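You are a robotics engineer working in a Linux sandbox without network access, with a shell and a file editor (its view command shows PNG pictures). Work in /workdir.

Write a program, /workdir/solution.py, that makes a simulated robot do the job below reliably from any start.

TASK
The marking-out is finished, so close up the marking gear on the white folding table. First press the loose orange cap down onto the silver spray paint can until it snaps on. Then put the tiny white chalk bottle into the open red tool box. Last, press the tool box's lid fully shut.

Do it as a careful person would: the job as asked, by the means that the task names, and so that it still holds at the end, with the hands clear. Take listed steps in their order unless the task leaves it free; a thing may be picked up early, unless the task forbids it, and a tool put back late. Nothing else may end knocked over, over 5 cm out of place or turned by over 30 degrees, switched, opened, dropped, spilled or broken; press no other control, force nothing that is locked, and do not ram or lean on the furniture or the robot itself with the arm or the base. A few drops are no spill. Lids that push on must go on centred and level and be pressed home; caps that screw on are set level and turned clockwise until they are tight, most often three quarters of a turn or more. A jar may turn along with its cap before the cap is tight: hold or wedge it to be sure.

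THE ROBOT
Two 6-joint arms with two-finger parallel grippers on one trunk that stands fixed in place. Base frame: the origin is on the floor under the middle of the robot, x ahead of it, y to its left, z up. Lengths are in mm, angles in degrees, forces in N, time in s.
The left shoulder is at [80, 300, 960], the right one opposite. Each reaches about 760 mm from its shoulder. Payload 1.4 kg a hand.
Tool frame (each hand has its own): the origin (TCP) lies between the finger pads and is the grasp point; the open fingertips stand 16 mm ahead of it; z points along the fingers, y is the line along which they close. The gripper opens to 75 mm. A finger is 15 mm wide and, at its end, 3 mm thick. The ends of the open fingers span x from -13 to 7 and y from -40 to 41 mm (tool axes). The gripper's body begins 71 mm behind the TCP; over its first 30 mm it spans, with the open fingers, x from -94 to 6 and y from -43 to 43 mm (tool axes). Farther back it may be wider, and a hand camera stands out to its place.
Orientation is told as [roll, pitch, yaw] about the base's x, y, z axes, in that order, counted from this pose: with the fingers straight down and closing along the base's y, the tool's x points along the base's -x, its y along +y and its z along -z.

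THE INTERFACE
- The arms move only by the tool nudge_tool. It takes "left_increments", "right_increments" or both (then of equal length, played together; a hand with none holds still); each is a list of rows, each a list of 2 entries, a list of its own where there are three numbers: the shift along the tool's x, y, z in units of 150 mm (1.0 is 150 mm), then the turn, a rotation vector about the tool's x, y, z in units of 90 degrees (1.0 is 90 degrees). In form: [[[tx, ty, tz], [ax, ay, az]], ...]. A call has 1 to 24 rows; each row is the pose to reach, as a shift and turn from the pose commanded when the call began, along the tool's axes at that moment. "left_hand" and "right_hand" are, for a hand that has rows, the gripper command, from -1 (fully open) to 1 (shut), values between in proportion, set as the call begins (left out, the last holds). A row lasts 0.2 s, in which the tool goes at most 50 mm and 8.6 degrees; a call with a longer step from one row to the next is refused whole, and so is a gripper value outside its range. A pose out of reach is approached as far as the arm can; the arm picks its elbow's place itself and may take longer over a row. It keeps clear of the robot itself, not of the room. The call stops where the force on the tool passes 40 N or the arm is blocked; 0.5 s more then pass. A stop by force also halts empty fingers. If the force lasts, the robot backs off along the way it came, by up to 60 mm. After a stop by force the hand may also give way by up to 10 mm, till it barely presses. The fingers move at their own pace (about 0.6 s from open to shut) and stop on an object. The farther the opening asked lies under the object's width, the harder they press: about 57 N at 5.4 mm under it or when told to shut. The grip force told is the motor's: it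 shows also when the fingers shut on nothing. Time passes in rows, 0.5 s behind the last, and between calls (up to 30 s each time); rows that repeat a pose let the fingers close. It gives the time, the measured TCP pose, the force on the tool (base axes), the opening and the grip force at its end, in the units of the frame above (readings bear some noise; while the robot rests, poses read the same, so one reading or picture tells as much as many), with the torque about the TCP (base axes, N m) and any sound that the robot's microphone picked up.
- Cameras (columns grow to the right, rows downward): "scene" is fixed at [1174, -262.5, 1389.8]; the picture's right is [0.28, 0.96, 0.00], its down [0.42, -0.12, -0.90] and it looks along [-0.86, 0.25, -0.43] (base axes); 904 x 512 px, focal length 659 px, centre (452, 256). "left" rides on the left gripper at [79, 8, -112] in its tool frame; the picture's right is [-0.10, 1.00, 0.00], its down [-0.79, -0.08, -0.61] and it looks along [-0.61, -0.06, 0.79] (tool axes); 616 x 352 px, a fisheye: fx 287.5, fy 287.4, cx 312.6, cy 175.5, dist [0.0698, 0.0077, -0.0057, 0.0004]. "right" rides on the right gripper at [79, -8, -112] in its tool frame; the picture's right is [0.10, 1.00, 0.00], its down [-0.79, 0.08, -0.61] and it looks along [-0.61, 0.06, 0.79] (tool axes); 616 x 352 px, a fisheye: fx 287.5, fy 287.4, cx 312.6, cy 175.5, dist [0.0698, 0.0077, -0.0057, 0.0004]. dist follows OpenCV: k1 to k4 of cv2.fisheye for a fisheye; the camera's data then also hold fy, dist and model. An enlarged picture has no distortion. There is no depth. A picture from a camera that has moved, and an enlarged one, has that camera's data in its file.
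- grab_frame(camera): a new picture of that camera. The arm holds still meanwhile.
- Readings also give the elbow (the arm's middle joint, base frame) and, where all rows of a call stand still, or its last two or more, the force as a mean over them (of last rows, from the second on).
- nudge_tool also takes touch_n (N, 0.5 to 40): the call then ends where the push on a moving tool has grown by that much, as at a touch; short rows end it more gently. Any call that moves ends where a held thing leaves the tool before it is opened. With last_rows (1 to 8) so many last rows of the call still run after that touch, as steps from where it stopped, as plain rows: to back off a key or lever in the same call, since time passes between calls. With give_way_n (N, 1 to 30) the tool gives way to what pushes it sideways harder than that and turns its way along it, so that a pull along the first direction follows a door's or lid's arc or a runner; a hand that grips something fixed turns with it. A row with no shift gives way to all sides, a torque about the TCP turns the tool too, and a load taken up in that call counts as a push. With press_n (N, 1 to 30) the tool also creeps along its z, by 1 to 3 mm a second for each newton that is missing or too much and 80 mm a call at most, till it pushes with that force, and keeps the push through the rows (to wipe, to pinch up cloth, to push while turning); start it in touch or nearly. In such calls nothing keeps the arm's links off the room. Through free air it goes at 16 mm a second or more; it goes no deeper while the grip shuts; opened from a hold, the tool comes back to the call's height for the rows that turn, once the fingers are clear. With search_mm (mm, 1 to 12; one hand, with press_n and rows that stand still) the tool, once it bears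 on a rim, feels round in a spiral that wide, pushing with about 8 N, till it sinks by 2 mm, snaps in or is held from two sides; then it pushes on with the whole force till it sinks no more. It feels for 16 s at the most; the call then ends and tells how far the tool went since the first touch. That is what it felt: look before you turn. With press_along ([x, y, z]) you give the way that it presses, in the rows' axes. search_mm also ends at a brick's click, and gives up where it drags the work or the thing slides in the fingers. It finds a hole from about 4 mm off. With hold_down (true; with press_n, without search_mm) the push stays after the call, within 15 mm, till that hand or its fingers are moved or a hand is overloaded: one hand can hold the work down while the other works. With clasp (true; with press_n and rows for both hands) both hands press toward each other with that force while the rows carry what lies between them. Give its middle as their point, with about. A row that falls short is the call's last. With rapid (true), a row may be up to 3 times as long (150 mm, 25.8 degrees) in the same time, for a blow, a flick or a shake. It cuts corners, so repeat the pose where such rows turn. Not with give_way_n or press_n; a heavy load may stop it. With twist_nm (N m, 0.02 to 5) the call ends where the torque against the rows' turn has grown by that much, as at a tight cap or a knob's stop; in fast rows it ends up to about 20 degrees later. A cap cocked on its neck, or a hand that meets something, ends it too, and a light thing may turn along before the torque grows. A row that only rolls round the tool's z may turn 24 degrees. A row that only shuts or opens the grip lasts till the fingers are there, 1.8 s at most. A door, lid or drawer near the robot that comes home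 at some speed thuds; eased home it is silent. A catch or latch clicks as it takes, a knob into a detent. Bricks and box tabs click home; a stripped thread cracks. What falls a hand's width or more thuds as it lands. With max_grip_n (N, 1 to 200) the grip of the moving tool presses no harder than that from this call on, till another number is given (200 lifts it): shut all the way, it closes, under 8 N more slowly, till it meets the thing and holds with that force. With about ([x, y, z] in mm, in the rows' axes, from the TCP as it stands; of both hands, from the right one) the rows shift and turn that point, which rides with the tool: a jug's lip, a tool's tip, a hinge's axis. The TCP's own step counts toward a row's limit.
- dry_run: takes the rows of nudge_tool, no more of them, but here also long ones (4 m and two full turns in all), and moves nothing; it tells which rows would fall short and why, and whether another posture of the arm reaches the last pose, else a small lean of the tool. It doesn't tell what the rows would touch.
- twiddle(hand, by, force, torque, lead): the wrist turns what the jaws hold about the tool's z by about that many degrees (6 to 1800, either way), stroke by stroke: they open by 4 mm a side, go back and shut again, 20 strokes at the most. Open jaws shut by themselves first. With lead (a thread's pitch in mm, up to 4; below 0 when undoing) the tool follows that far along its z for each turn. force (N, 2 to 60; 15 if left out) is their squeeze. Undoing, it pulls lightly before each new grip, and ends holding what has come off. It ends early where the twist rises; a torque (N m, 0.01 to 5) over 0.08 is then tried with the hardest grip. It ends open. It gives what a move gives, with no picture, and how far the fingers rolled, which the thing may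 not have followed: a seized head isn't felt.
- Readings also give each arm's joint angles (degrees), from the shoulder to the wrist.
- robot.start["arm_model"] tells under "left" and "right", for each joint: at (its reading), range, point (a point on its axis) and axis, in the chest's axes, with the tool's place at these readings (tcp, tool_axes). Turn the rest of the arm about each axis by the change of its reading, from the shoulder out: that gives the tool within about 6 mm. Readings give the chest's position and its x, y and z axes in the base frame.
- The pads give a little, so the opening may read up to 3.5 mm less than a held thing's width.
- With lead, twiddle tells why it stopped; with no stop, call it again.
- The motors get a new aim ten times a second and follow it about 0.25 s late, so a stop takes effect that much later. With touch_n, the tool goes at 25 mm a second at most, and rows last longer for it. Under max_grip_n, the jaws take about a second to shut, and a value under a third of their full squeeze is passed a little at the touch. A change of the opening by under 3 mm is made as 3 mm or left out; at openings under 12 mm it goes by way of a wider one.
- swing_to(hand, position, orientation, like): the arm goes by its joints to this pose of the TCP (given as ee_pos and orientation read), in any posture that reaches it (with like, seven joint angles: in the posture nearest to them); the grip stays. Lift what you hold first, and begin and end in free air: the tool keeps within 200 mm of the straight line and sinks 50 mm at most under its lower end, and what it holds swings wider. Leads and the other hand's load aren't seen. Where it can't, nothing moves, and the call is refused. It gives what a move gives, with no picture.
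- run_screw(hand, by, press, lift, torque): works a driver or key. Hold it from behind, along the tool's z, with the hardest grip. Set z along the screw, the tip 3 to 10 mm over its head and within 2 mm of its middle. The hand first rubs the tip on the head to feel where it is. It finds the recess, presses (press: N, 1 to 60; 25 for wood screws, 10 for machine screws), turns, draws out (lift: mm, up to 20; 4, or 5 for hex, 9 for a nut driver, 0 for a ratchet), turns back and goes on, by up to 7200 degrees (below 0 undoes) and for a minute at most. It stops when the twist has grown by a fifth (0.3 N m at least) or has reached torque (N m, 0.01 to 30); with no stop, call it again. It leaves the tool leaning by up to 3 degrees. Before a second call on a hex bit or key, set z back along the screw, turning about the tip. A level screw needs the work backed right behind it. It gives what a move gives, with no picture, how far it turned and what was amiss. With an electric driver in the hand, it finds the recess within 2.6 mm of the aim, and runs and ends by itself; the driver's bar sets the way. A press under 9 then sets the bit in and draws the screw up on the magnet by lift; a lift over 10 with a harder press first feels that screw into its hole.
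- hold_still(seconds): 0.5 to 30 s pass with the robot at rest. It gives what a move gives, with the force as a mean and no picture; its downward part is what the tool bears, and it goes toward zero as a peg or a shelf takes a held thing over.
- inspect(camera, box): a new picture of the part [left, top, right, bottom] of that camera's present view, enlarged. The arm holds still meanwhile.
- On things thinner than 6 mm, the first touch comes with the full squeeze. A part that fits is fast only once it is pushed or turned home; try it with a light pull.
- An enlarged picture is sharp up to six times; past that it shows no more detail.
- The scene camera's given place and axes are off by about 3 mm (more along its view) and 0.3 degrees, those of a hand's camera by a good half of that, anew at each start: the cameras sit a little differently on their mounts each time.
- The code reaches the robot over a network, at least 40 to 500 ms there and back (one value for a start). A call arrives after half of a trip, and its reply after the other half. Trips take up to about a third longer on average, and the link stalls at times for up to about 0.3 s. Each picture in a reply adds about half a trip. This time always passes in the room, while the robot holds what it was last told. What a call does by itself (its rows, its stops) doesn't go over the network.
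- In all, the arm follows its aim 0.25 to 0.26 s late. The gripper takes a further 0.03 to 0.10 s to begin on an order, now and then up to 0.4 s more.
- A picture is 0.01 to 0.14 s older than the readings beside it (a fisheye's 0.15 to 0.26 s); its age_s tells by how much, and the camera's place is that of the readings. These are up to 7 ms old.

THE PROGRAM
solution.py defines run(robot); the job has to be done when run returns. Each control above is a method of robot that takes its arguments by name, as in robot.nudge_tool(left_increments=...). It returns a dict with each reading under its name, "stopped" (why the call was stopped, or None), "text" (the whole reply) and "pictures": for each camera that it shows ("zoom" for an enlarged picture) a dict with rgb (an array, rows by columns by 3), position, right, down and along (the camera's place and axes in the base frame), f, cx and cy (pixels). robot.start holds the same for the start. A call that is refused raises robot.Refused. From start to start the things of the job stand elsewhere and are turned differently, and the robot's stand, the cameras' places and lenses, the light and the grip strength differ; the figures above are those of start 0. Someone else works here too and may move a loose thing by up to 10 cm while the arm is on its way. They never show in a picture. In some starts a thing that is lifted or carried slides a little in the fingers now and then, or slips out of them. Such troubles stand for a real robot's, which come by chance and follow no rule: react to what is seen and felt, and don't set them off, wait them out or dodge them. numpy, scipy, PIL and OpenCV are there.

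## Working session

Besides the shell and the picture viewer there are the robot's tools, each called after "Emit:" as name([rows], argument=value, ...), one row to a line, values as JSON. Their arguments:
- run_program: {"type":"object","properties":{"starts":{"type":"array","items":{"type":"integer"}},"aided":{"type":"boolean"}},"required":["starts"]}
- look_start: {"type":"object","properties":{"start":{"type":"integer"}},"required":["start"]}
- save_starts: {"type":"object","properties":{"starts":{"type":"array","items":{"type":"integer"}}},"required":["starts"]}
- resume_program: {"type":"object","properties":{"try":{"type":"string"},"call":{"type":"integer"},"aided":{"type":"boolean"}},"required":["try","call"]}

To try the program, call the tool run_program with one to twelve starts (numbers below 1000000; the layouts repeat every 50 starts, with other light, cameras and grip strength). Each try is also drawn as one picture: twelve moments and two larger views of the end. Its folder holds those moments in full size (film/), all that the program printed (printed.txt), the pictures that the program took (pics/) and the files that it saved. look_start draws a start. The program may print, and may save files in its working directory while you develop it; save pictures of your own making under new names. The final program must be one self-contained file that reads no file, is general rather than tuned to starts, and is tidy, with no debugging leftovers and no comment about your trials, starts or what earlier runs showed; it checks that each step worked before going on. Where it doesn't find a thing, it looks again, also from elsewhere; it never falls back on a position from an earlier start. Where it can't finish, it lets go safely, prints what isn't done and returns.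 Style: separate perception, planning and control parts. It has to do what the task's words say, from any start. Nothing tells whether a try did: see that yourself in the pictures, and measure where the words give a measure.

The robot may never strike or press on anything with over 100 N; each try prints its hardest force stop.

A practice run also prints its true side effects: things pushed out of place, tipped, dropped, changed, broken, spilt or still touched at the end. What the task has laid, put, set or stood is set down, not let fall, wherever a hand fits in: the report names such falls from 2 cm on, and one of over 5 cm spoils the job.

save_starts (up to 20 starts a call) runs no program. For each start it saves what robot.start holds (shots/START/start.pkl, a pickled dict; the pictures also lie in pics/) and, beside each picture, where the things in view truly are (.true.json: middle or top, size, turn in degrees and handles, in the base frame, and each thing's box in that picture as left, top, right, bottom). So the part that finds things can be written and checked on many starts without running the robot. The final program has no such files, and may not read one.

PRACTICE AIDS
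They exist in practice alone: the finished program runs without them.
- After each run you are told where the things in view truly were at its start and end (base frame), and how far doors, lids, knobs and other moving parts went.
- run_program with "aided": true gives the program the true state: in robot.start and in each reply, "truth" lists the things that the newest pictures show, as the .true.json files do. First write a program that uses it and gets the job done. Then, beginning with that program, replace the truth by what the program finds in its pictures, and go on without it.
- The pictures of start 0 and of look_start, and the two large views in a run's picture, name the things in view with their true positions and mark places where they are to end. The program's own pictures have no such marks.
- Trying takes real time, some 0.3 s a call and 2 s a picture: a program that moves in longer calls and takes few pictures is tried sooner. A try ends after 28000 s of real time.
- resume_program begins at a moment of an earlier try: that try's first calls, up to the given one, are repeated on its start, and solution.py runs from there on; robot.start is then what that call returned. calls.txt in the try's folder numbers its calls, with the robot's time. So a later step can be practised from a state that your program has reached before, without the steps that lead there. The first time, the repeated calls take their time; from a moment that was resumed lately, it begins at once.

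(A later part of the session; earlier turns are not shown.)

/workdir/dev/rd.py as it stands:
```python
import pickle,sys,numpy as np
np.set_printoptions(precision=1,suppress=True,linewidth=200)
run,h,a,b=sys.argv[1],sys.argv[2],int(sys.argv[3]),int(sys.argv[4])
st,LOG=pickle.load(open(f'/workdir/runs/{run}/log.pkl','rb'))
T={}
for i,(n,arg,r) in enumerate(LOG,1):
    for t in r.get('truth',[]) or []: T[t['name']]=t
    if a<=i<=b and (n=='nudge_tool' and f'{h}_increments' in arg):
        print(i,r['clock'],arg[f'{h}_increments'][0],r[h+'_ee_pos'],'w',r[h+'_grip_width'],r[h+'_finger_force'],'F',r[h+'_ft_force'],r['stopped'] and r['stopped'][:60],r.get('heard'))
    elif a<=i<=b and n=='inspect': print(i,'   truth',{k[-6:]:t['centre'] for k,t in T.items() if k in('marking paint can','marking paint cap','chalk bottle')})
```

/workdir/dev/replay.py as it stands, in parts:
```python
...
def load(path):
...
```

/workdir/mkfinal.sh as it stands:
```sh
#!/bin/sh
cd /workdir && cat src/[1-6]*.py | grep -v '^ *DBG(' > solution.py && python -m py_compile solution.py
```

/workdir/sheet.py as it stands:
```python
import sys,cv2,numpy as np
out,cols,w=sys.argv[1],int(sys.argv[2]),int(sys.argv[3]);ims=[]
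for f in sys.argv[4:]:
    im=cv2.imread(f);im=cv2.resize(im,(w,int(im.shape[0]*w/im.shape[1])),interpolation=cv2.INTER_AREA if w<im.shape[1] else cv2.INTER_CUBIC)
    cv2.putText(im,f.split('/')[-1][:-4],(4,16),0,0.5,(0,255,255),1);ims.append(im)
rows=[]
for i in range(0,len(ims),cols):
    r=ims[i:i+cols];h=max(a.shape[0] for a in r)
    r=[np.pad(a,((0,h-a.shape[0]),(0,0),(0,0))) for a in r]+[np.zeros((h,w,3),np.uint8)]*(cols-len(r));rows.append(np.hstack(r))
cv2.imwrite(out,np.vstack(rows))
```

```bash
cd /workdir; python dev/rd.py 053_start501 left 46 64 | cut -c1-200; python - <<'EOF'
import pickle
st,LOG=pickle.load(open('/workdir/runs/053_start501/log.pkl','rb'))
for i in (57,58,59):
    n,a,r=LOG[i-1]; print(i,n,r['text'][:700]); print()
EOF
```

```text
49    truth {'nt can': [352.0, 231.0, 842.0], 'bottle': [193.0, 17.0, 777.0], 'nt cap': [351.0, 231.0, 936.0]}
64    truth {'nt can': [351.0, 232.0, 842.0], 'bottle': [193.0, 17.0, 777.0], 'nt cap': [352.0, 232.0, 962.0]}
57 nudge_tool clock: 100.1
left_ee_pos: [263.3, 324.9, 1063.5]
left_orientation: [-1.9, -32.8, -14.3]
left_ft_force: [0.6, -0.4, 0.3]
left_ft_torque: [-0.01, 0.07, 0.06]
left_grip_width: 75.0
left_finger_force: 0.0
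left_joint angles: [-15.8, -28.8, 0.0, 109.0, 71.5, 72.5, -26.3]
left_elbow: [-42.9, 271.1, 1190.9]
right_ee_pos: [355.5, 228.1, 938.2]
right_orientation: [1.1, -53.9, 84.4]
right_ft_force: [-3.1, -4.6, 10.3]
right_ft_torque: [0.0, -0.23, 0.02]
right_grip_width: 66.2
right_finger_force: 37.8
right_joint angles: [55.5, 43.7, 0.0, 67.2, 19.2, 66.0, -18.1]
right_elbow: [174.0, -133.1, 1151.2]
right joints allow a turn about the tool's z of: [140.0, -100.0]
chest position: [-0.1, -0.2, 959.9]
chest

58 nudge_tool clock: 101.8
left_ee_pos: [263.3, 324.9, 1063.5]
left_orientation: [-1.9, -32.8, -14.3]
left_ft_force: [0.5, -0.4, 1.1]
left_ft_torque: [0.0, -0.03, -0.01]
left_grip_width: 75.0
left_finger_force: 0.0
left_joint angles: [-15.8, -28.8, 0.0, 109.0, 71.5, 72.5, -26.2]
left_elbow: [-42.9, 271.1, 1190.9]
right_ee_pos: [355.7, 232.5, 944.2]
right_orientation: [0.7, -55.4, 85.3]
right_ft_force: [0.9, -0.5, 0.5]
right_ft_torque: [0.11, -0.04, 0.05]
right_grip_width: 66.2
right_finger_force: 37.7
right_joint angles: [55.6, 43.6, 0.0, 67.0, 18.1, 65.3, -18.1]
right_elbow: [174.0, -133.1, 1151.2]
right joints allow a turn about the tool's z of: [140.0, -100.0]
chest position: [0.0, -0.1, 959.9]
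chest a

59 nudge_tool clock: 102.8
left_ee_pos: [263.4, 324.8, 1063.5]
left_orientation: [-1.9, -32.8, -14.4]
left_ft_force: [-0.2, -0.8, 0.5]
left_ft_torque: [-0.02, 0.0, 0.05]
left_grip_width: 75.0
left_finger_force: 0.0
left_joint angles: [-15.8, -28.8, 0.0, 109.0, 71.5, 72.5, -26.3]
left_elbow: [-42.9, 271.1, 1190.9]
right_ee_pos: [355.3, 230.8, 943.8]
right_orientation: [-0.1, -56.2, 85.6]
right_ft_force: [6.7, 8.4, 1.4]
right_ft_torque: [-0.1, 0.03, 0.08]
right_grip_width: 66.5
right_finger_force: 37.7
right_joint angles: [55.6, 42.4, 0.0, 69.8, 15.5, 65.6, -17.8]
right_elbow: [172.0, -137.0, 1155.1]
right joints allow a turn about the tool's z of: [140.0, -100.0]
chest position: [0.0, -0.1, 959.9]
chest ax
```

```bash
cd /workdir; python dev/rd.py 053_start501 right 30 106 | cut -c1-200; python - <<'EOF'
import pickle
st,LOG=pickle.load(open('/workdir/runs/053_start501/log.pkl','rb'))
for i in (56,57,58,59):
    n,a,r=LOG[i-1]; print(i,n,a); print(r['text'][700:1500]); print()
EOF
```

```text
32 75.1 12 [358.3, 231.6, 998.2] w 66.2 37.8 F [-5.7, -10.5, -2.0] None None
33 76.0 1 [359.6, 235.6, 993.9] w 66.2 38.2 F [-4.5, -7.4, -2.7] None None
34    truth {'nt can': [352.0, 231.0, 842.0], 'bottle': [193.0, 17.0, 777.0], 'nt cap': [357.0, 237.0, 985.0]}
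37 80.2 5 [359.2, 233.7, 961.9] w 66.2 37.4 F [8.0, 10.8, 2.6] None None
38 81.2 1 [358.5, 234.1, 960.5] w 66.2 37.8 F [0.8, 0.0, 0.2] None None
39 82.0 1 [358.8, 234.0, 963.3] w 66.2 37.3 F [1.8, 1.9, -0.2] None None
40 82.9 1 [358.6, 233.5, 963.1] w 66.2 37.7 F [0.3, -0.2, -2.9] None None
41 83.7 1 [359.4, 234.7, 969.2] w 66.2 38.0 F [7.5, 10.7, 0.3] None None
42    truth {'nt can': [352.0, 231.0, 842.0], 'bottle': [193.0, 17.0, 777.0], 'nt cap': [356.0, 236.0, 961.0]}
45 88.3 6 [355.0, 230.8, 944.3] w 66.2 38.0 F [6.2, 8.1, 2.6] None None
46 89.1 1 [355.3, 229.1, 944.4] w 66.2 37.9 F [1.1, 0.6, -1.0] None None
47 90.0 1 [355.9, 228.8, 945.0] w 66.2 38.0 F [1.4, 1.2, -1.4] None None
48 90.8 1 [355.0, 229.4, 946.0] w 66.2 37.8 F [3.0, 3.7, -0.4] None None
49    truth {'nt can': [352.0, 231.0, 842.0], 'bottle': [193.0, 17.0, 777.0], 'nt cap': [351.0, 231.0, 936.0]}
52 94.2 1 [354.2, 228.5, 948.4] w 66.2 37.7 F [2.3, 4.2, -0.5] None None
53 95.0 1 [354.9, 229.6, 949.0] w 66.2 37.7 F [1.1, 0.8, -0.1] None None
54 96.4 3 [354.1, 226.4, 941.5] w 66.2 37.6 F [-3.6, -4.1, 0.6] None None
55 97.6 3 [353.7, 226.3, 940.4] w 66.2 37.9 F [-2.3, -1.5, 4.8] None None
56 98.9 3 [355.3, 227.6, 939.4] w 66.2 37.7 F [-7.0, -8.1, 6.7] None None
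57 100.1 3 [355.5, 228.1, 938.2] w 66.2 37.8 F [-3.1, -4.6, 10.3] None None
58 101.8 3 [355.7, 232.5, 944.2] w 66.2 37.7 F [0.9, -0.5, 0.5] stopped in row 3 (right hand): the arm was blocked; the comm None
59 102.8 1 [355.3, 230.8, 943.8] w 66.5 37.7 F [6.7, 8.4, 1.4] None None
60 104.4 5 [353.1, 225.7, 952.5] w 66.5 37.6 F [-0.5, -1.7, -2.5] None None
61 105.4 1 [355.0, 227.9, 962.6] w 66.2 38.1 F [6.4, 7.7, -0.3] None None
62 106.2 1 [356.9, 230.0, 971.1] w 66.2 37.4 F [4.7, 6.0, 1.2] None None
63 107.0 1 [356.4, 230.0, 971.3] w 66.2 37.7 F [3.2, 4.0, 0.4] None None
64    truth {'nt can': [351.0, 232.0, 842.0], 'bottle': [193.0, 17.0, 777.0], 'nt cap': [352.0, 232.0, 962.0]}
67 111.2 7 [354.1, 227.0, 949.9] w 66.2 37.7 F [-4.5, -5.9, -0.1] None None
68 112.1 1 [355.7, 228.3, 947.2] w 66.2 38.1 F [1.3, 1.4, 2.0] None None
69 112.9 1 [355.1, 228.5, 945.8] w 66.2 37.8 F [-3.9, -4.1, -0.4] None None
70 113.9 1 [355.1, 231.0, 948.5] w 66.2 37.6 F [3.3, 4.6, 1.7] None None
71 114.7 1 [355.9, 230.7, 947.8] w 66.2 37.4 F [2.1, 2.6, 1.8] None None
72    truth {'nt can': [351.0, 232.0, 842.0], 'bottle': [193.0, 17.0, 777.0], 'nt cap': [351.0, 232.0, 939.0]}
75 117.9 2 [355.7, 229.9, 943.7] w 66.2 37.5 F [3.8, 5.1, 2.2] None None
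76 118.8 1 [354.2, 228.2, 939.1] w 75.0 0.0 F [1.7, 1.7, 0.4] None None
77 120.8 7 [349.7, 179.8, 963.6] w 75.0 0.1 F [-0.7, 1.1, -1.1] None None
78    truth {'nt can': [351.0, 232.0, 842.0], 'bottle': [193.0, 17.0, 777.0], 'nt cap': [351.0, 232.0, 935.0]}
81 124.1 2 [348.1, 176.9, 998.3] w 75.0 0.0 F [1.3, 2.0, -1.3] None None
84 130.0 12 [347.0, -137.5, 1009.2] w 75.0 0.0 F [3.2, 2.2, -0.3] None None
85 130.8 1 [347.5, -141.1, 1005.7] w 75.0 0.1 F [1.5, 1.2, 0.1] None None
86    truth {'nt can': [351.0, 232.0, 842.0], 'bottle': [193.0, 17.0, 777.0], 'nt cap': [351.0, 232.0, 935.0]}
89 136.3 10 [266.2, -322.6, 1065.7] w 75.0 0.1 F [1.5, 1.8, 3.1] None None
90 137.2 1 [268.4, -322.6, 1054.7] w 75.0 0.1 F [1.6, 0.8, 3.4] None None
94    truth {'nt can': [351.0, 232.0, 842.0], 'bottle': [193.0, 17.0, 777.0], 'nt cap': [351.0, 232.0, 935.0]}
56 nudge_tool {'right_increments': [3, [[0.17216162813899472, 0.0203925715362296, 0.05287277136549278], [-0.008824097342193254, 0.049032025391261426, 0.021296405359084586]]]}
st axes: [[1.0, 0.0, 0.0001], [0.0, 1.0, 0.0001], [-0.0001, -0.0001, 1.0]]

57 nudge_tool {'right_increments': [3, [[0.17313755301397274, 0.025419969280235363, 0.0501310096717945], [-0.00883159560660756, 0.049372006745024136, 0.02068734630585757]]]}
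 axes: [[1.0, 0.0, 0.0002], [0.0, 1.0, 0.0001], [-0.0002, -0.0001, 1.0]]

58 nudge_tool {'right_increments': [3, [[0.17109668362551625, 0.024406831975155113, 0.05056798445077599], [-0.008864573162962484, 0.04964974399471506, 0.02014559525141334]]]}
xes: [[1.0, 0.0, 0.0], [0.0, 1.0, 0.0], [0.0, 0.0, 1.0]]
stops so far: 1
stopped in row 3 (right hand): the arm was blocked; the commanded pose is now the measured one

59 nudge_tool {'right_increments': [1, [[0.010776702967723395, -0.0002262565315171135, -0.015482253214219099], [0.005804761242241789, -0.010154900254677978, -0.00033120854137942495]]]}
es: [[1.0, 0.0, 0.0], [0.0, 1.0, 0.0], [0.0, 0.0, 1.0]]
stops so far: 1
```

```bash
cd /workdir; ./mkfinal.sh; awk 'length>120' solution.py | wc -l; grep -c -E "DBG|truth|open\(|pickle" solution.py; python -m pyflakes solution.py; wc solution.py; cp solution.py solution_final_a.py; cp -r src src_v12; grep -n "#" solution.py | grep -v "====" | cut -c1-170
```

```text
0
0
  2230  12836 109493 solution.py
19:# Geometry
154:# Shapes of the things and of the robot
168:# A tint weighs red, green and blue so that the sum falls outward across an edge; ANY takes every edge.
403:# Perception
407:LEAST_CLEARNESS, CLEAR_FIND = 0.28, 0.33  # evidence per share of a thing in sight: to keep it, to take it as found
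956:# Planning
959:# The room asked of a way, the most first, and how fast it must widen to that from a tight start or goal.
964:GOOD, HOPELESS = 20.0, -200.0  # merits of a plan: one that needs no bettering, and below which it cannot be done
965:MOST_FALLS = (30.0, 44.0)  # how far the bottle may sink when let go in the box: if it can be helped, and at all
967:JAW_DEPTH = 55.0  # how far behind the tool's origin a thing may reach without meeting the palm
968:LINE_OF_SIGHT = unit(np.array([-79.0, 0, 112]))  # from a hand's camera to its fingertips, in the tool frame
969:JOINT_STIFFNESS = np.array([80.0, 80, 80, 10, 10, 10])  # N m per radian
975:# How to take a thing: where along its axis, how far short of that axis, the opening and the force;
976:# and how far back and up the hand goes when it has let go.
978:# How to work the lid: the pose to grip it in, the legs to lead it along, with a look at the box between them,
979:# and then, with the fingers opened to release, the poses that lower it and leave.
993:        self.limits[2, 0] = 24  # the elbow stays short of its stretched-out singularity
1292:        # The robot keeps the arm off its trunk by the readings, however they err.
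1426:        least_gap = goals.least_gap - 3 * (thing is self.scene.held)  # a plan leaves a margin for the grasp's error
1618:# Control
1732:                # The command ends where the hand is; if the hand bears a load, it stays as far ahead as it was.
1777:# The job
1799:    # ---- Looking ----
1890:    # ---- Moving ----
1927:    # ---- Handling ----
2043:    # ---- The steps ----
2065:        roomy = capping_room(scene, scene.can) > CAPPING_ROOM - 3  # a new measurement may differ that much
2228:    except Exception as error:  # whatever ends the job, the hands must still let go safely
python3.13: No module named pyflakes
```

Emit:
run_program(starts=[40,41,42,43,44,45,46,47,48,49])

```text
start 40: the program ran to its end; ended at 253 s after 151 calls; force stops 0; side effects: none; picture: runs/054_start40/film.png
truly, at the start (base frame, mm): marking paint can middle [357.0, 126.0, 842.0], turned -157.0 degrees; chalk bottle middle [273.0, 29.0, 777.0], turned 104.0 degrees; tool box middle [530.0, -40.0, 801.0], turned -90.0 degrees; tool box lid middle [705.0, -40.0, 957.0], turned to 105.0 degrees (shut 0.0, open 105.0); delivery note middle [420.0, 340.0, 740.0], its own corners [[346.0, 181.0, 740.0], [552.0, 225.0, 740.0], [494.0, 499.0, 740.0], [288.0, 455.0, 740.0]], 100% lying open; marking paint cap middle [260.0, 100.0, 768.0], turned 0.0 degrees; travel mug lid middle [600.0, 465.0, 938.0], turned 0.0 degrees; travel mug middle [600.0, 465.0, 833.0], turned 0.0 degrees; white screw carton middle [472.0, -515.0, 875.0], turned -4.0 degrees; anchor box middle [810.0, 220.0, 777.0], turned -12.0 degrees; orange carton back flap middle [744.0, -490.0, 918.0], turned to 118.0 degrees (shut 0.0, open 200.0)
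truly, at the end (base frame, mm): marking paint can middle [357.0, 126.0, 842.0], turned -157.0 degrees; tool box middle [529.0, -40.0, 801.0], turned -90.0 degrees; tool box lid middle [528.0, -40.0, 907.0], turned to -0.0 degrees (shut 0.0, open 105.0); marking paint cap middle [357.0, 126.0, 933.0], turned 46.0 degrees; white screw carton middle [472.0, -515.0, 875.0], turned -4.0 degrees; delivery note middle [420.0, 340.0, 740.0], its own corners [[346.0, 181.0, 740.0], [552.0, 225.0, 740.0], [494.0, 499.0, 740.0], [288.0, 455.0, 740.0]], 100% lying open; travel mug lid middle [600.0, 465.0, 938.0], turned 0.0 degrees; travel mug middle [600.0, 465.0, 833.0], turned 0.0 degrees
truly, parts that move: tool box lid turns from 0 (shut) to 105 (open) degrees: 105 at the start, -0 to 105 on the way, -0 at the end; orange carton back flap turns from 0 (shut) to 200 (open) degrees: 118 at the start, 118 to 118 on the way, 118 at the end; site radio tuning dial turns from 0 (shut) to 180 (open) degrees: 0 at the start, 0 to 0 on the way, 0 at the end; site radio volume dial turns from 0 (shut) to 120 (open) degrees: 0 at the start, 0 to 0 on the way, 0 at the end

start 41: the program ran to its end; ended at 281 s after 151 calls; force stops 0; side effects: none; picture: runs/054_start41/film.png
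truly, at the start (base frame, mm): marking paint can middle [353.0, 66.0, 842.0], turned -78.0 degrees; chalk bottle middle [332.0, -183.0, 777.0], turned 54.0 degrees; tool box middle [530.0, -40.0, 801.0], turned -90.0 degrees; tool box lid middle [705.0, -40.0, 957.0], turned to 105.0 degrees (shut 0.0, open 105.0); delivery note middle [420.0, 340.0, 740.0], its own corners [[346.0, 181.0, 740.0], [552.0, 225.0, 740.0], [494.0, 499.0, 740.0], [288.0, 455.0, 740.0]], 100% lying open; travel mug lid middle [600.0, 465.0, 938.0], turned 0.0 degrees; marking paint cap middle [260.0, 100.0, 768.0], turned 0.0 degrees; travel mug middle [600.0, 465.0, 833.0], turned 0.0 degrees; white screw carton middle [472.0, -515.0, 875.0], turned -4.0 degrees; site radio volume dial middle [814.0, -217.0, 838.0], turned to 0.0 degrees (shut 0.0, open 120.0); anchor box middle [810.0, 220.0, 777.0], turned -12.0 degrees; orange carton back flap middle [744.0, -490.0, 918.0], turned to 118.0 degrees (shut 0.0, open 200.0); folding plan table middle [578.0, 667.0, 370.0], turned 0.0 degrees
truly, at the end (base frame, mm): marking paint can middle [353.0, 66.0, 842.0], turned -78.0 degrees; tool box middle [530.0, -40.0, 801.0], turned -90.0 degrees; tool box lid middle [529.0, -40.0, 907.0], turned to -0.0 degrees (shut 0.0, open 105.0); marking paint cap middle [353.0, 66.0, 933.0], turned -22.0 degrees; delivery note middle [420.0, 340.0, 740.0], its own corners [[346.0, 181.0, 740.0], [552.0, 225.0, 740.0], [494.0, 499.0, 740.0], [288.0, 455.0, 740.0]], 100% lying open; white screw carton middle [472.0, -515.0, 875.0], turned -4.0 degrees; travel mug lid middle [600.0, 465.0, 938.0], turned 0.0 degrees; travel mug middle [600.0, 465.0, 833.0], turned 0.0 degrees
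truly, parts that move: tool box lid turns from 0 (shut) to 105 (open) degrees: 105 at the start, -0 to 105 on the way, -0 at the end; site radio volume dial turns from 0 (shut) to 120 (open) degrees: 0 at the start, 0 to 0 on the way, 0 at the end; orange carton back flap turns from 0 (shut) to 200 (open) degrees: 118 at the start, 118 to 118 on the way, 118 at the end; site radio tuning dial turns from 0 (shut) to 180 (open) degrees: 0 at the start, 0 to 0 on the way, 0 at the end

start 42: the program ran to its end; ended at 393 s after 226 calls; force stops 0; side effects: none; picture: runs/054_start42/film.png
truly, at the start (base frame, mm): marking paint can middle [403.0, 171.0, 842.0], turned 176.0 degrees; chalk bottle middle [441.0, 93.0, 777.0], turned -20.0 degrees; tool box middle [630.0, -9.0, 801.0], turned 89.0 degrees; tool box lid middle [455.0, -5.0, 957.0], turned to 105.0 degrees (shut 0.0, open 105.0); marking paint cap middle [310.0, 150.0, 768.0], turned 0.0 degrees; white screw carton middle [522.0, -465.0, 875.0], turned -4.0 degrees; delivery note middle [470.0, 390.0, 740.0], its own corners [[396.0, 231.0, 740.0], [602.0, 275.0, 740.0], [544.0, 549.0, 740.0], [338.0, 505.0, 740.0]], 100% lying open; travel mug lid middle [650.0, 515.0, 938.0], turned 0.0 degrees; ceiling clip box middle [414.0, -756.0, 752.0], turned 10.0 degrees
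truly, at the end (base frame, mm): marking paint can middle [372.0, 201.0, 842.0], turned 166.0 degrees; tool box middle [633.0, -9.0, 801.0], turned 89.0 degrees; tool box lid middle [634.0, -9.0, 907.0], turned to -0.0 degrees (shut 0.0, open 105.0); marking paint cap middle [372.0, 201.0, 933.0], turned -34.0 degrees; white screw carton middle [522.0, -465.0, 875.0], turned -4.0 degrees; delivery note middle [470.0, 390.0, 740.0], its own corners [[396.0, 231.0, 740.0], [602.0, 275.0, 740.0], [544.0, 549.0, 740.0], [338.0, 505.0, 740.0]], 100% lying open
truly, parts that move: tool box lid turns from 0 (shut) to 105 (open) degrees: 105 at the start, -0 to 105 on the way, -0 at the end; site radio volume dial turns from 0 (shut) to 120 (open) degrees: 0 at the start, 0 to 0 on the way, 0 at the end; site radio tuning dial turns from 0 (shut) to 180 (open) degrees: 0 at the start, 0 to 0 on the way, 0 at the end; orange carton back flap turns from 0 (shut) to 200 (open) degrees: 118 at the start, 118 to 118 on the way, 118 at the end
shut_lid: the right hand was stopped: stopped in row 15 (right hand): the held thing left the tool; the commanded pose is now the measured one

start 43: the program ran to its end; ended at 701 s after 340 calls; force stops 0; side effects: none; picture: runs/054_start43/film.png
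truly, at the start (base frame, mm): marking paint can middle [453.0, 65.0, 842.0], turned -78.0 degrees; chalk bottle middle [420.0, -24.0, 777.0], turned -144.0 degrees; tool box middle [666.0, -2.0, 801.0], turned 90.0 degrees; tool box lid middle [491.0, -4.0, 957.0], turned to 105.0 degrees (shut 0.0, open 105.0); marking paint cap middle [410.0, 150.0, 768.0], turned 0.0 degrees; delivery note middle [570.0, 390.0, 740.0], its own corners [[496.0, 231.0, 740.0], [702.0, 275.0, 740.0], [644.0, 549.0, 740.0], [438.0, 505.0, 740.0]], 100% lying open; white screw carton middle [622.0, -465.0, 875.0], turned -4.0 degrees; travel mug lid middle [750.0, 515.0, 938.0], turned 0.0 degrees; travel mug middle [750.0, 515.0, 833.0], turned 0.0 degrees
truly, at the end (base frame, mm): marking paint can middle [440.0, 79.0, 842.0], turned -77.0 degrees; tool box middle [684.0, 4.0, 801.0], turned 93.0 degrees; tool box lid middle [685.0, 4.0, 907.0], turned to -0.0 degrees (shut 0.0, open 105.0); marking paint cap middle [440.0, 79.0, 933.0], turned 1.0 degrees; white screw carton middle [622.0, -465.0, 875.0], turned -4.0 degrees
truly, parts that move: tool box lid turns from 0 (shut) to 105 (open) degrees: 105 at the start, -0 to 105 on the way, -0 at the end; site radio volume dial turns from 0 (shut) to 120 (open) degrees: 0 at the start, 0 to 0 on the way, 0 at the end; site radio tuning dial turns from 0 (shut) to 180 (open) degrees: 0 at the start, 0 to 0 on the way, 0 at the end
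stow_bottle: the right hand was stopped: stopped in row 12 (right hand): the arm was blocked; the commanded pose is now the measured one
shut_lid: the right hand was stopped: stopped in row 14 (right hand): the held thing left the tool; the commanded pose is now the measured one

start 44: the program ran to its end; ended at 282 s after 143 calls; force stops 0; side effects: none; picture: runs/054_start44/film.png
truly, at the start (base frame, mm): marking paint can middle [380.0, 129.0, 842.0], turned -164.0 degrees; chalk bottle middle [270.0, -78.0, 777.0], turned 45.0 degrees; tool box middle [572.0, -24.0, 801.0], turned -93.0 degrees; tool box lid middle [746.0, -33.0, 957.0], turned to 105.0 degrees (shut 0.0, open 105.0); delivery note middle [420.0, 340.0, 740.0], its own corners [[346.0, 181.0, 740.0], [552.0, 225.0, 740.0], [494.0, 499.0, 740.0], [288.0, 455.0, 740.0]], 100% lying open; marking paint cap middle [260.0, 100.0, 768.0], turned 0.0 degrees; travel mug lid middle [600.0, 465.0, 938.0], turned 0.0 degrees; travel mug middle [600.0, 465.0, 833.0], turned 0.0 degrees; white screw carton middle [472.0, -515.0, 875.0], turned -4.0 degrees; anchor box middle [810.0, 220.0, 777.0], turned -12.0 degrees; orange carton back flap middle [744.0, -490.0, 918.0], turned to 118.0 degrees (shut 0.0, open 200.0); folding plan table middle [578.0, 667.0, 370.0], turned 0.0 degrees
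truly, at the end (base frame, mm): marking paint can middle [380.0, 129.0, 842.0], turned -164.0 degrees; tool box middle [577.0, -25.0, 801.0], turned -92.0 degrees; tool box lid middle [576.0, -25.0, 907.0], turned to -0.0 degrees (shut 0.0, open 105.0); marking paint cap middle [380.0, 129.0, 933.0], turned 60.0 degrees; white screw carton middle [472.0, -515.0, 875.0], turned -4.0 degrees; delivery note middle [420.0, 340.0, 740.0], its own corners [[346.0, 181.0, 740.0], [552.0, 225.0, 740.0], [494.0, 499.0, 740.0], [288.0, 455.0, 740.0]], 100% lying open; travel mug lid middle [600.0, 465.0, 938.0], turned 0.0 degrees; travel mug middle [600.0, 465.0, 833.0], turned 0.0 degrees
truly, parts that move: tool box lid turns from 0 (shut) to 105 (open) degrees: 105 at the start, -0 to 105 on the way, -0 at the end; orange carton back flap turns from 0 (shut) to 200 (open) degrees: 118 at the start, 118 to 118 on the way, 118 at the end; site radio volume dial turns from 0 (shut) to 120 (open) degrees: 0 at the start, 0 to 0 on the way, 0 at the end; site radio tuning dial turns from 0 (shut) to 180 (open) degrees: 0 at the start, 0 to 0 on the way, 0 at the end

start 45: the program ran to its end; ended at 227 s after 156 calls; force stops 0; side effects: none; picture: runs/054_start45/film.png
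truly, at the start (base frame, mm): marking paint can middle [348.0, 117.0, 842.0], turned 94.0 degrees; chalk bottle middle [344.0, -74.0, 777.0], turned -119.0 degrees; tool box middle [530.0, -40.0, 801.0], turned -90.0 degrees; tool box lid middle [705.0, -40.0, 957.0], turned to 105.0 degrees (shut 0.0, open 105.0); delivery note middle [420.0, 340.0, 740.0], its own corners [[346.0, 181.0, 740.0], [552.0, 225.0, 740.0], [494.0, 499.0, 740.0], [288.0, 455.0, 740.0]], 100% lying open; marking paint cap middle [260.0, 100.0, 768.0], turned 0.0 degrees; travel mug lid middle [600.0, 465.0, 938.0], turned 0.0 degrees; travel mug middle [600.0, 465.0, 833.0], turned 0.0 degrees; white screw carton middle [472.0, -515.0, 875.0], turned -4.0 degrees; anchor box middle [810.0, 220.0, 777.0], turned -12.0 degrees; orange carton back flap middle [744.0, -490.0, 918.0], turned to 118.0 degrees (shut 0.0, open 200.0)
truly, at the end (base frame, mm): marking paint can middle [348.0, 117.0, 842.0], turned 94.0 degrees; tool box middle [533.0, -41.0, 801.0], turned -89.0 degrees; tool box lid middle [531.0, -41.0, 907.0], turned to -0.0 degrees (shut 0.0, open 105.0); marking paint cap middle [348.0, 117.0, 933.0], turned 19.0 degrees; white screw carton middle [472.0, -515.0, 875.0], turned -4.0 degrees; delivery note middle [420.0, 340.0, 740.0], its own corners [[346.0, 181.0, 740.0], [552.0, 225.0, 740.0], [494.0, 499.0, 740.0], [288.0, 455.0, 740.0]], 100% lying open; travel mug lid middle [600.0, 465.0, 938.0], turned 0.0 degrees; travel mug middle [600.0, 465.0, 833.0], turned 0.0 degrees
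truly, parts that move: tool box lid turns from 0 (shut) to 105 (open) degrees: 105 at the start, -0 to 105 on the way, -0 at the end; orange carton back flap turns from 0 (shut) to 200 (open) degrees: 118 at the start, 118 to 118 on the way, 118 at the end; site radio tuning dial turns from 0 (shut) to 180 (open) degrees: 0 at the start, 0 to 0 on the way, 0 at the end; site radio volume dial turns from 0 (shut) to 120 (open) degrees: 0 at the start, 0 to 0 on the way, 0 at the end

start 46: the program ran to its end; ended at 253 s after 156 calls; force stops 0; side effects: none; picture: runs/054_start46/film.png
truly, at the start (base frame, mm): marking paint can middle [417.0, 90.0, 842.0], turned 139.0 degrees; chalk bottle middle [406.0, -93.0, 777.0], turned 42.0 degrees; tool box middle [580.0, 10.0, 801.0], turned -90.0 degrees; tool box lid middle [755.0, 10.0, 957.0], turned to 105.0 degrees (shut 0.0, open 105.0); delivery note middle [470.0, 390.0, 740.0], its own corners [[396.0, 231.0, 740.0], [602.0, 275.0, 740.0], [544.0, 549.0, 740.0], [338.0, 505.0, 740.0]], 100% lying open; marking paint cap middle [310.0, 150.0, 768.0], turned 0.0 degrees; white screw carton middle [522.0, -465.0, 875.0], turned -4.0 degrees; travel mug lid middle [650.0, 515.0, 938.0], turned 0.0 degrees; travel mug middle [650.0, 515.0, 833.0], turned 0.0 degrees
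truly, at the end (base frame, mm): marking paint can middle [417.0, 90.0, 842.0], turned 139.0 degrees; tool box middle [567.0, 9.0, 801.0], turned -86.0 degrees; tool box lid middle [566.0, 9.0, 907.0], turned to -0.0 degrees (shut 0.0, open 105.0); marking paint cap middle [417.0, 90.0, 933.0], turned 21.0 degrees; white screw carton middle [522.0, -465.0, 875.0], turned -4.0 degrees; delivery note middle [470.0, 390.0, 740.0], its own corners [[396.0, 231.0, 740.0], [602.0, 275.0, 740.0], [544.0, 549.0, 740.0], [338.0, 505.0, 740.0]], 100% lying open
truly, parts that move: tool box lid turns from 0 (shut) to 105 (open) degrees: 105 at the start, -0 to 105 on the way, -0 at the end; orange carton back flap turns from 0 (shut) to 200 (open) degrees: 118 at the start, 118 to 118 on the way, 118 at the end; site radio volume dial turns from 0 (shut) to 120 (open) degrees: 0 at the start, 0 to 0 on the way, 0 at the end

start 47: the program ran to its end; ended at 251 s after 166 calls; force stops 0; side effects: none; picture: runs/054_start47/film.png
truly, at the start (base frame, mm): marking paint can middle [355.0, 75.0, 842.0], turned 12.0 degrees; chalk bottle middle [191.0, -14.0, 777.0], turned -149.0 degrees; tool box middle [554.0, -52.0, 801.0], turned -80.0 degrees; tool box lid middle [726.0, -22.0, 957.0], turned to 105.0 degrees (shut 0.0, open 105.0); delivery note middle [420.0, 340.0, 740.0], its own corners [[346.0, 181.0, 740.0], [552.0, 225.0, 740.0], [494.0, 499.0, 740.0], [288.0, 455.0, 740.0]], 100% lying open; marking paint cap middle [260.0, 100.0, 768.0], turned 0.0 degrees; travel mug lid middle [600.0, 465.0, 938.0], turned 0.0 degrees; travel mug middle [600.0, 465.0, 833.0], turned 0.0 degrees; white screw carton middle [472.0, -515.0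, 875.0], turned -4.0 degrees; anchor box middle [810.0, 220.0, 777.0], turned -12.0 degrees; orange carton back flap middle [744.0, -490.0, 918.0], turned to 118.0 degrees (shut 0.0, open 200.0)
truly, at the end (base frame, mm): marking paint can middle [355.0, 74.0, 842.0], turned 12.0 degrees; tool box middle [549.0, -51.0, 801.0], turned -82.0 degrees; tool box lid middle [548.0, -51.0, 907.0], turned to -0.0 degrees (shut 0.0, open 105.0); marking paint cap middle [355.0, 74.0, 933.0], turned -16.0 degrees; delivery note middle [420.0, 340.0, 740.0], its own corners [[346.0, 181.0, 740.0], [552.0, 225.0, 740.0], [494.0, 499.0, 740.0], [288.0, 455.0, 740.0]], 100% lying open; white screw carton middle [472.0, -515.0, 875.0], turned -4.0 degrees; travel mug lid middle [600.0, 465.0, 938.0], turned 0.0 degrees; travel mug middle [600.0, 465.0, 833.0], turned 0.0 degrees
truly, parts that move: tool box lid turns from 0 (shut) to 105 (open) degrees: 105 at the start, -0 to 105 on the way, -0 at the end; orange carton back flap turns from 0 (shut) to 200 (open) degrees: 118 at the start, 118 to 118 on the way, 118 at the end; site radio tuning dial turns from 0 (shut) to 180 (open) degrees: 0 at the start, 0 to 0 on the way, 0 at the end; site radio volume dial turns from 0 (shut) to 120 (open) degrees: 0 at the start, 0 to 0 on the way, 0 at the end

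start 48: the program ran to its end; ended at 283 s after 146 calls; force stops 0; side effects: none; picture: runs/054_start48/film.png
truly, at the start (base frame, mm): marking paint can middle [427.0, 21.0, 842.0], turned -90.0 degrees; chalk bottle middle [272.0, -85.0, 777.0], turned -91.0 degrees; tool box middle [597.0, -56.0, 801.0], turned -84.0 degrees; tool box lid middle [771.0, -39.0, 957.0], turned to 105.0 degrees (shut 0.0, open 105.0); delivery note middle [470.0, 340.0, 740.0], its own corners [[396.0, 181.0, 740.0], [602.0, 225.0, 740.0], [544.0, 499.0, 740.0], [338.0, 455.0, 740.0]], 100% lying open; marking paint cap middle [310.0, 100.0, 768.0], turned 0.0 degrees; travel mug lid middle [650.0, 465.0, 938.0], turned 0.0 degrees; travel mug middle [650.0, 465.0, 833.0], turned 0.0 degrees; white screw carton middle [522.0, -515.0, 875.0], turned -4.0 degrees
truly, at the end (base frame, mm): marking paint can middle [427.0, 21.0, 842.0], turned -90.0 degrees; tool box middle [587.0, -56.0, 801.0], turned -81.0 degrees; tool box lid middle [586.0, -56.0, 907.0], turned to -0.0 degrees (shut 0.0, open 105.0); marking paint cap middle [427.0, 21.0, 933.0], turned 15.0 degrees; white screw carton middle [522.0, -515.0, 875.0], turned -4.0 degrees; delivery note middle [470.0, 340.0, 740.0], its own corners [[396.0, 181.0, 740.0], [602.0, 225.0, 740.0], [544.0, 499.0, 740.0], [338.0, 455.0, 740.0]], 100% lying open; travel mug lid middle [650.0, 465.0, 938.0], turned 0.0 degrees
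truly, parts that move: tool box lid turns from 0 (shut) to 105 (open) degrees: 105 at the start, -0 to 105 on the way, -0 at the end; orange carton back flap turns from 0 (shut) to 200 (open) degrees: 118 at the start, 118 to 118 on the way, 118 at the end; site radio volume dial turns from 0 (shut) to 120 (open) degrees: 0 at the start, 0 to 0 on the way, 0 at the end; site radio tuning dial turns from 0 (shut) to 180 (open) degrees: 0 at the start, 0 to 0 on the way, 0 at the end

start 49: the program ran to its end; ended at 296 s after 157 calls; force stops 0; side effects: none; picture: runs/054_start49/film.png
truly, at the start (base frame, mm): marking paint can middle [441.0, 102.0, 842.0], turned 94.0 degrees; chalk bottle middle [261.0, -66.0, 777.0], turned 14.0 degrees; tool box middle [503.0, -71.0, 801.0], turned -175.0 degrees; tool box lid middle [517.0, -245.0, 957.0], turned to 105.0 degrees (shut 0.0, open 105.0); white screw carton middle [472.0, -515.0, 875.0], turned -4.0 degrees; delivery note middle [420.0, 340.0, 740.0], its own corners [[346.0, 181.0, 740.0], [552.0, 225.0, 740.0], [494.0, 499.0, 740.0], [288.0, 455.0, 740.0]], 100% lying open; marking paint cap middle [260.0, 100.0, 768.0], turned 0.0 degrees; travel mug lid middle [600.0, 465.0, 938.0], turned 0.0 degrees; travel mug middle [600.0, 465.0, 833.0], turned 0.0 degrees
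truly, at the end (base frame, mm): marking paint can middle [441.0, 102.0, 842.0], turned 94.0 degrees; tool box middle [503.0, -67.0, 801.0], turned -177.0 degrees; tool box lid middle [503.0, -66.0, 907.0], turned to -0.0 degrees (shut 0.0, open 105.0); marking paint cap middle [441.0, 102.0, 933.0], turned 60.0 degrees; white screw carton middle [472.0, -515.0, 875.0], turned -4.0 degrees; delivery note middle [420.0, 340.0, 740.0], its own corners [[346.0, 181.0, 740.0], [552.0, 225.0, 740.0], [494.0, 499.0, 740.0], [288.0, 455.0, 740.0]], 100% lying open; travel mug lid middle [600.0, 465.0, 938.0], turned 0.0 degrees; travel mug middle [600.0, 465.0, 833.0], turned 0.0 degrees
truly, parts that move: tool box lid turns from 0 (shut) to 105 (open) degrees: 105 at the start, -0 to 105 on the way, -0 at the end; site radio volume dial turns from 0 (shut) to 120 (open) degrees: 0 at the start, 0 to 0 on the way, 0 at the end
stow_bottle: the left hand was stopped: stopped in row 4 (left hand): the held thing left the tool; the commanded pose is now the measured one
```

```bash
cd /workdir; cat dev/sheet.py; for s in 40 41 42 43 44 45 46 47 48 49; do echo $s $(ls runs/054_start$s/pics | grep png | wc -l) $(ls runs/054_start$s); done; ls runs/054_start49/pics | grep png | tail -45 | tr '\n' ' '
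```

```text
import sys,glob,os
from PIL import Image,ImageDraw
out=sys.argv[1]; rows=[]
for spec in sys.argv[2:]:
    r,k=spec.split(':'); k=int(k)
    z=sorted(glob.glob(f'runs/{r}/pics/*_zoom.png')); l=sorted(glob.glob(f'runs/{r}/pics/*_left.png')); g=sorted(glob.glob(f'runs/{r}/pics/*_right.png'))
    t=Image.new('RGB',(880,252))
    for i,f in enumerate((l[k],g[k])):
        im=Image.open(f).convert('RGB').resize((440,252)); ImageDraw.Draw(im).text((3,3),r+' '+os.path.basename(f),fill=(255,255,0)); t.paste(im,(440*i,0))
    rows.append(t)
S=Image.new('RGB',(1760,252*((len(rows)+1)//2)))
for i,t in enumerate(rows): S.paste(t,(880*(i%2),252*(i//2)))
S.save(out)
40 69 calls.txt film film.png pics printed.txt solution.py
41 69 calls.txt film film.png pics printed.txt solution.py
42 99 calls.txt film film.png pics printed.txt solution.py
43 144 calls.txt film film.png pics printed.txt solution.py
44 63 calls.txt film film.png pics printed.txt solution.py
45 66 calls.txt film film.png pics printed.txt solution.py
46 63 calls.txt film film.png pics printed.txt solution.py
47 66 calls.txt film film.png pics printed.txt solution.py
48 66 calls.txt film film.png pics printed.txt solution.py
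49 69 calls.txt film film.png pics printed.txt solution.py
064_zoom.png 065_left.png 066_right.png 071_zoom.png 073_left.png 074_right.png 076_zoom.png 077_left.png 078_right.png 085_zoom.png 086_left.png 087_right.png 093_zoom.png 094_left.png 095_right.png 103_zoom.png 104_left.png 105_right.png 110_zoom.png 111_left.png 112_right.png 119_zoom.png 120_left.png 121_right.png 125_zoom.png 126_left.png 127_right.png 132_zoom.png 133_left.png 134_right.png 139_zoom.png 140_left.png 141_right.png 150_zoom.png 151_left.png 152_right.png 159_zoom.png 160_left.png 161_right.png 165_zoom.png 166_left.png 167_right.png 178_zoom.png 179_left.png 180_right.png 
```

View /workdir/runs/054_start49/film.png

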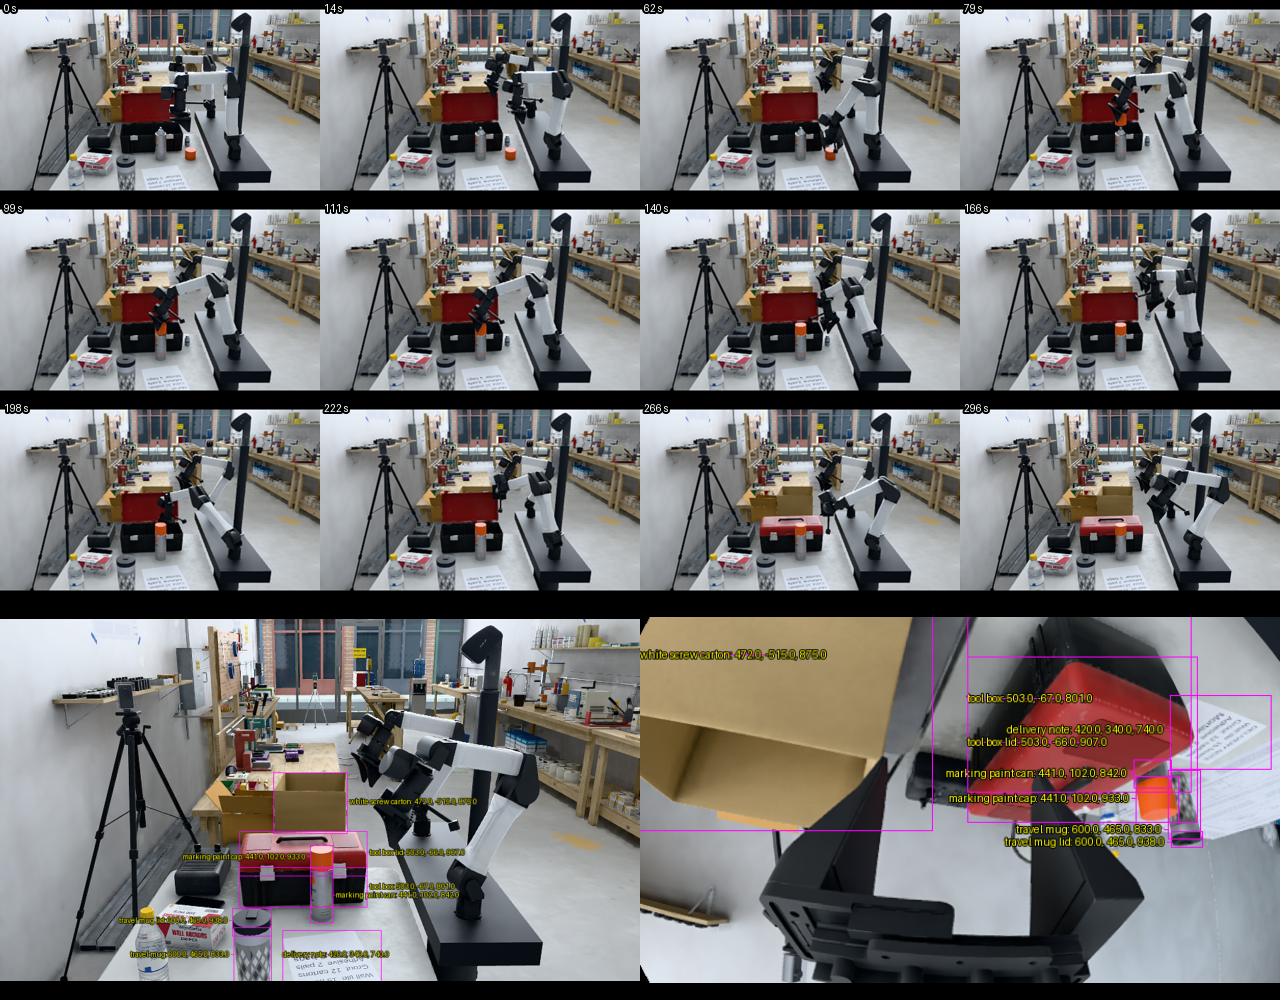

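```bash
cd /workdir; python dev/sheet.py /tmp/x.png 054_start40:-6 054_start41:-6 054_start44:-6 054_start45:-6 054_start46:-6 054_start47:-6 054_start48:-6 054_start49:-6; python dev/sheet.py /tmp/y.png 054_start42:-6 054_start42:-7 054_start43:-12 054_start43:-13 054_start43:-14 054_start43:-15 054_start49:-7 054_start49:-8; cat runs/054_start49/calls.txt | sed -n 55,125p | awk '{printf "%s ", $0; if (NR%4==0) print ""}'
```

```text
55 123.9 s nudge_tool 56 129.3 s nudge_tool 57 130.4 s nudge_tool 58 130.8 s inspect 
59 131.3 s grab_frame 60 131.9 s grab_frame 61 135.2 s nudge_tool 62 135.5 s inspect 
63 136.1 s grab_frame 64 136.6 s grab_frame 65 140.5 s nudge_tool 66 141.6 s nudge_tool 
67 142.6 s nudge_tool 68 143.8 s nudge_tool 69 144.9 s nudge_tool 70 145.3 s inspect 
71 145.8 s grab_frame 72 146.3 s grab_frame 73 150.9 s nudge_tool 74 152.0 s nudge_tool 
75 154.0 s nudge_tool 76 156.2 s nudge_tool 77 156.5 s inspect 78 157.1 s grab_frame 
79 157.6 s grab_frame 80 166.4 s nudge_tool 81 172.3 s nudge_tool 82 173.4 s nudge_tool 
83 176.3 s nudge_tool 84 177.4 s nudge_tool 85 177.7 s inspect 86 178.2 s grab_frame 
87 178.7 s grab_frame 88 184.3 s nudge_tool 89 187.9 s nudge_tool 90 189.0 s nudge_tool 
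91 189.4 s inspect 92 189.9 s grab_frame 93 190.4 s grab_frame 94 194.0 s nudge_tool 
95 195.1 s nudge_tool 96 196.1 s nudge_tool 97 197.2 s nudge_tool 98 198.2 s nudge_tool 
99 198.6 s inspect 100 199.2 s grab_frame 101 199.7 s grab_frame 102 202.7 s nudge_tool 
103 203.7 s nudge_tool 104 204.8 s nudge_tool 105 205.1 s inspect 106 205.6 s grab_frame 
107 206.3 s grab_frame 108 209.7 s nudge_tool 109 211.8 s nudge_tool 110 213.2 s nudge_tool 
111 213.6 s inspect 112 214.1 s grab_frame 113 214.7 s grab_frame 114 218.1 s nudge_tool 
115 221.6 s nudge_tool 116 222.8 s nudge_tool 117 223.2 s inspect 118 223.7 s grab_frame 
119 224.3 s grab_frame 120 228.2 s nudge_tool 121 229.3 s nudge_tool 122 230.3 s nudge_tool 
123 231.4 s nudge_tool 124 232.5 s nudge_tool 125 236.3 s nudge_tool 
```

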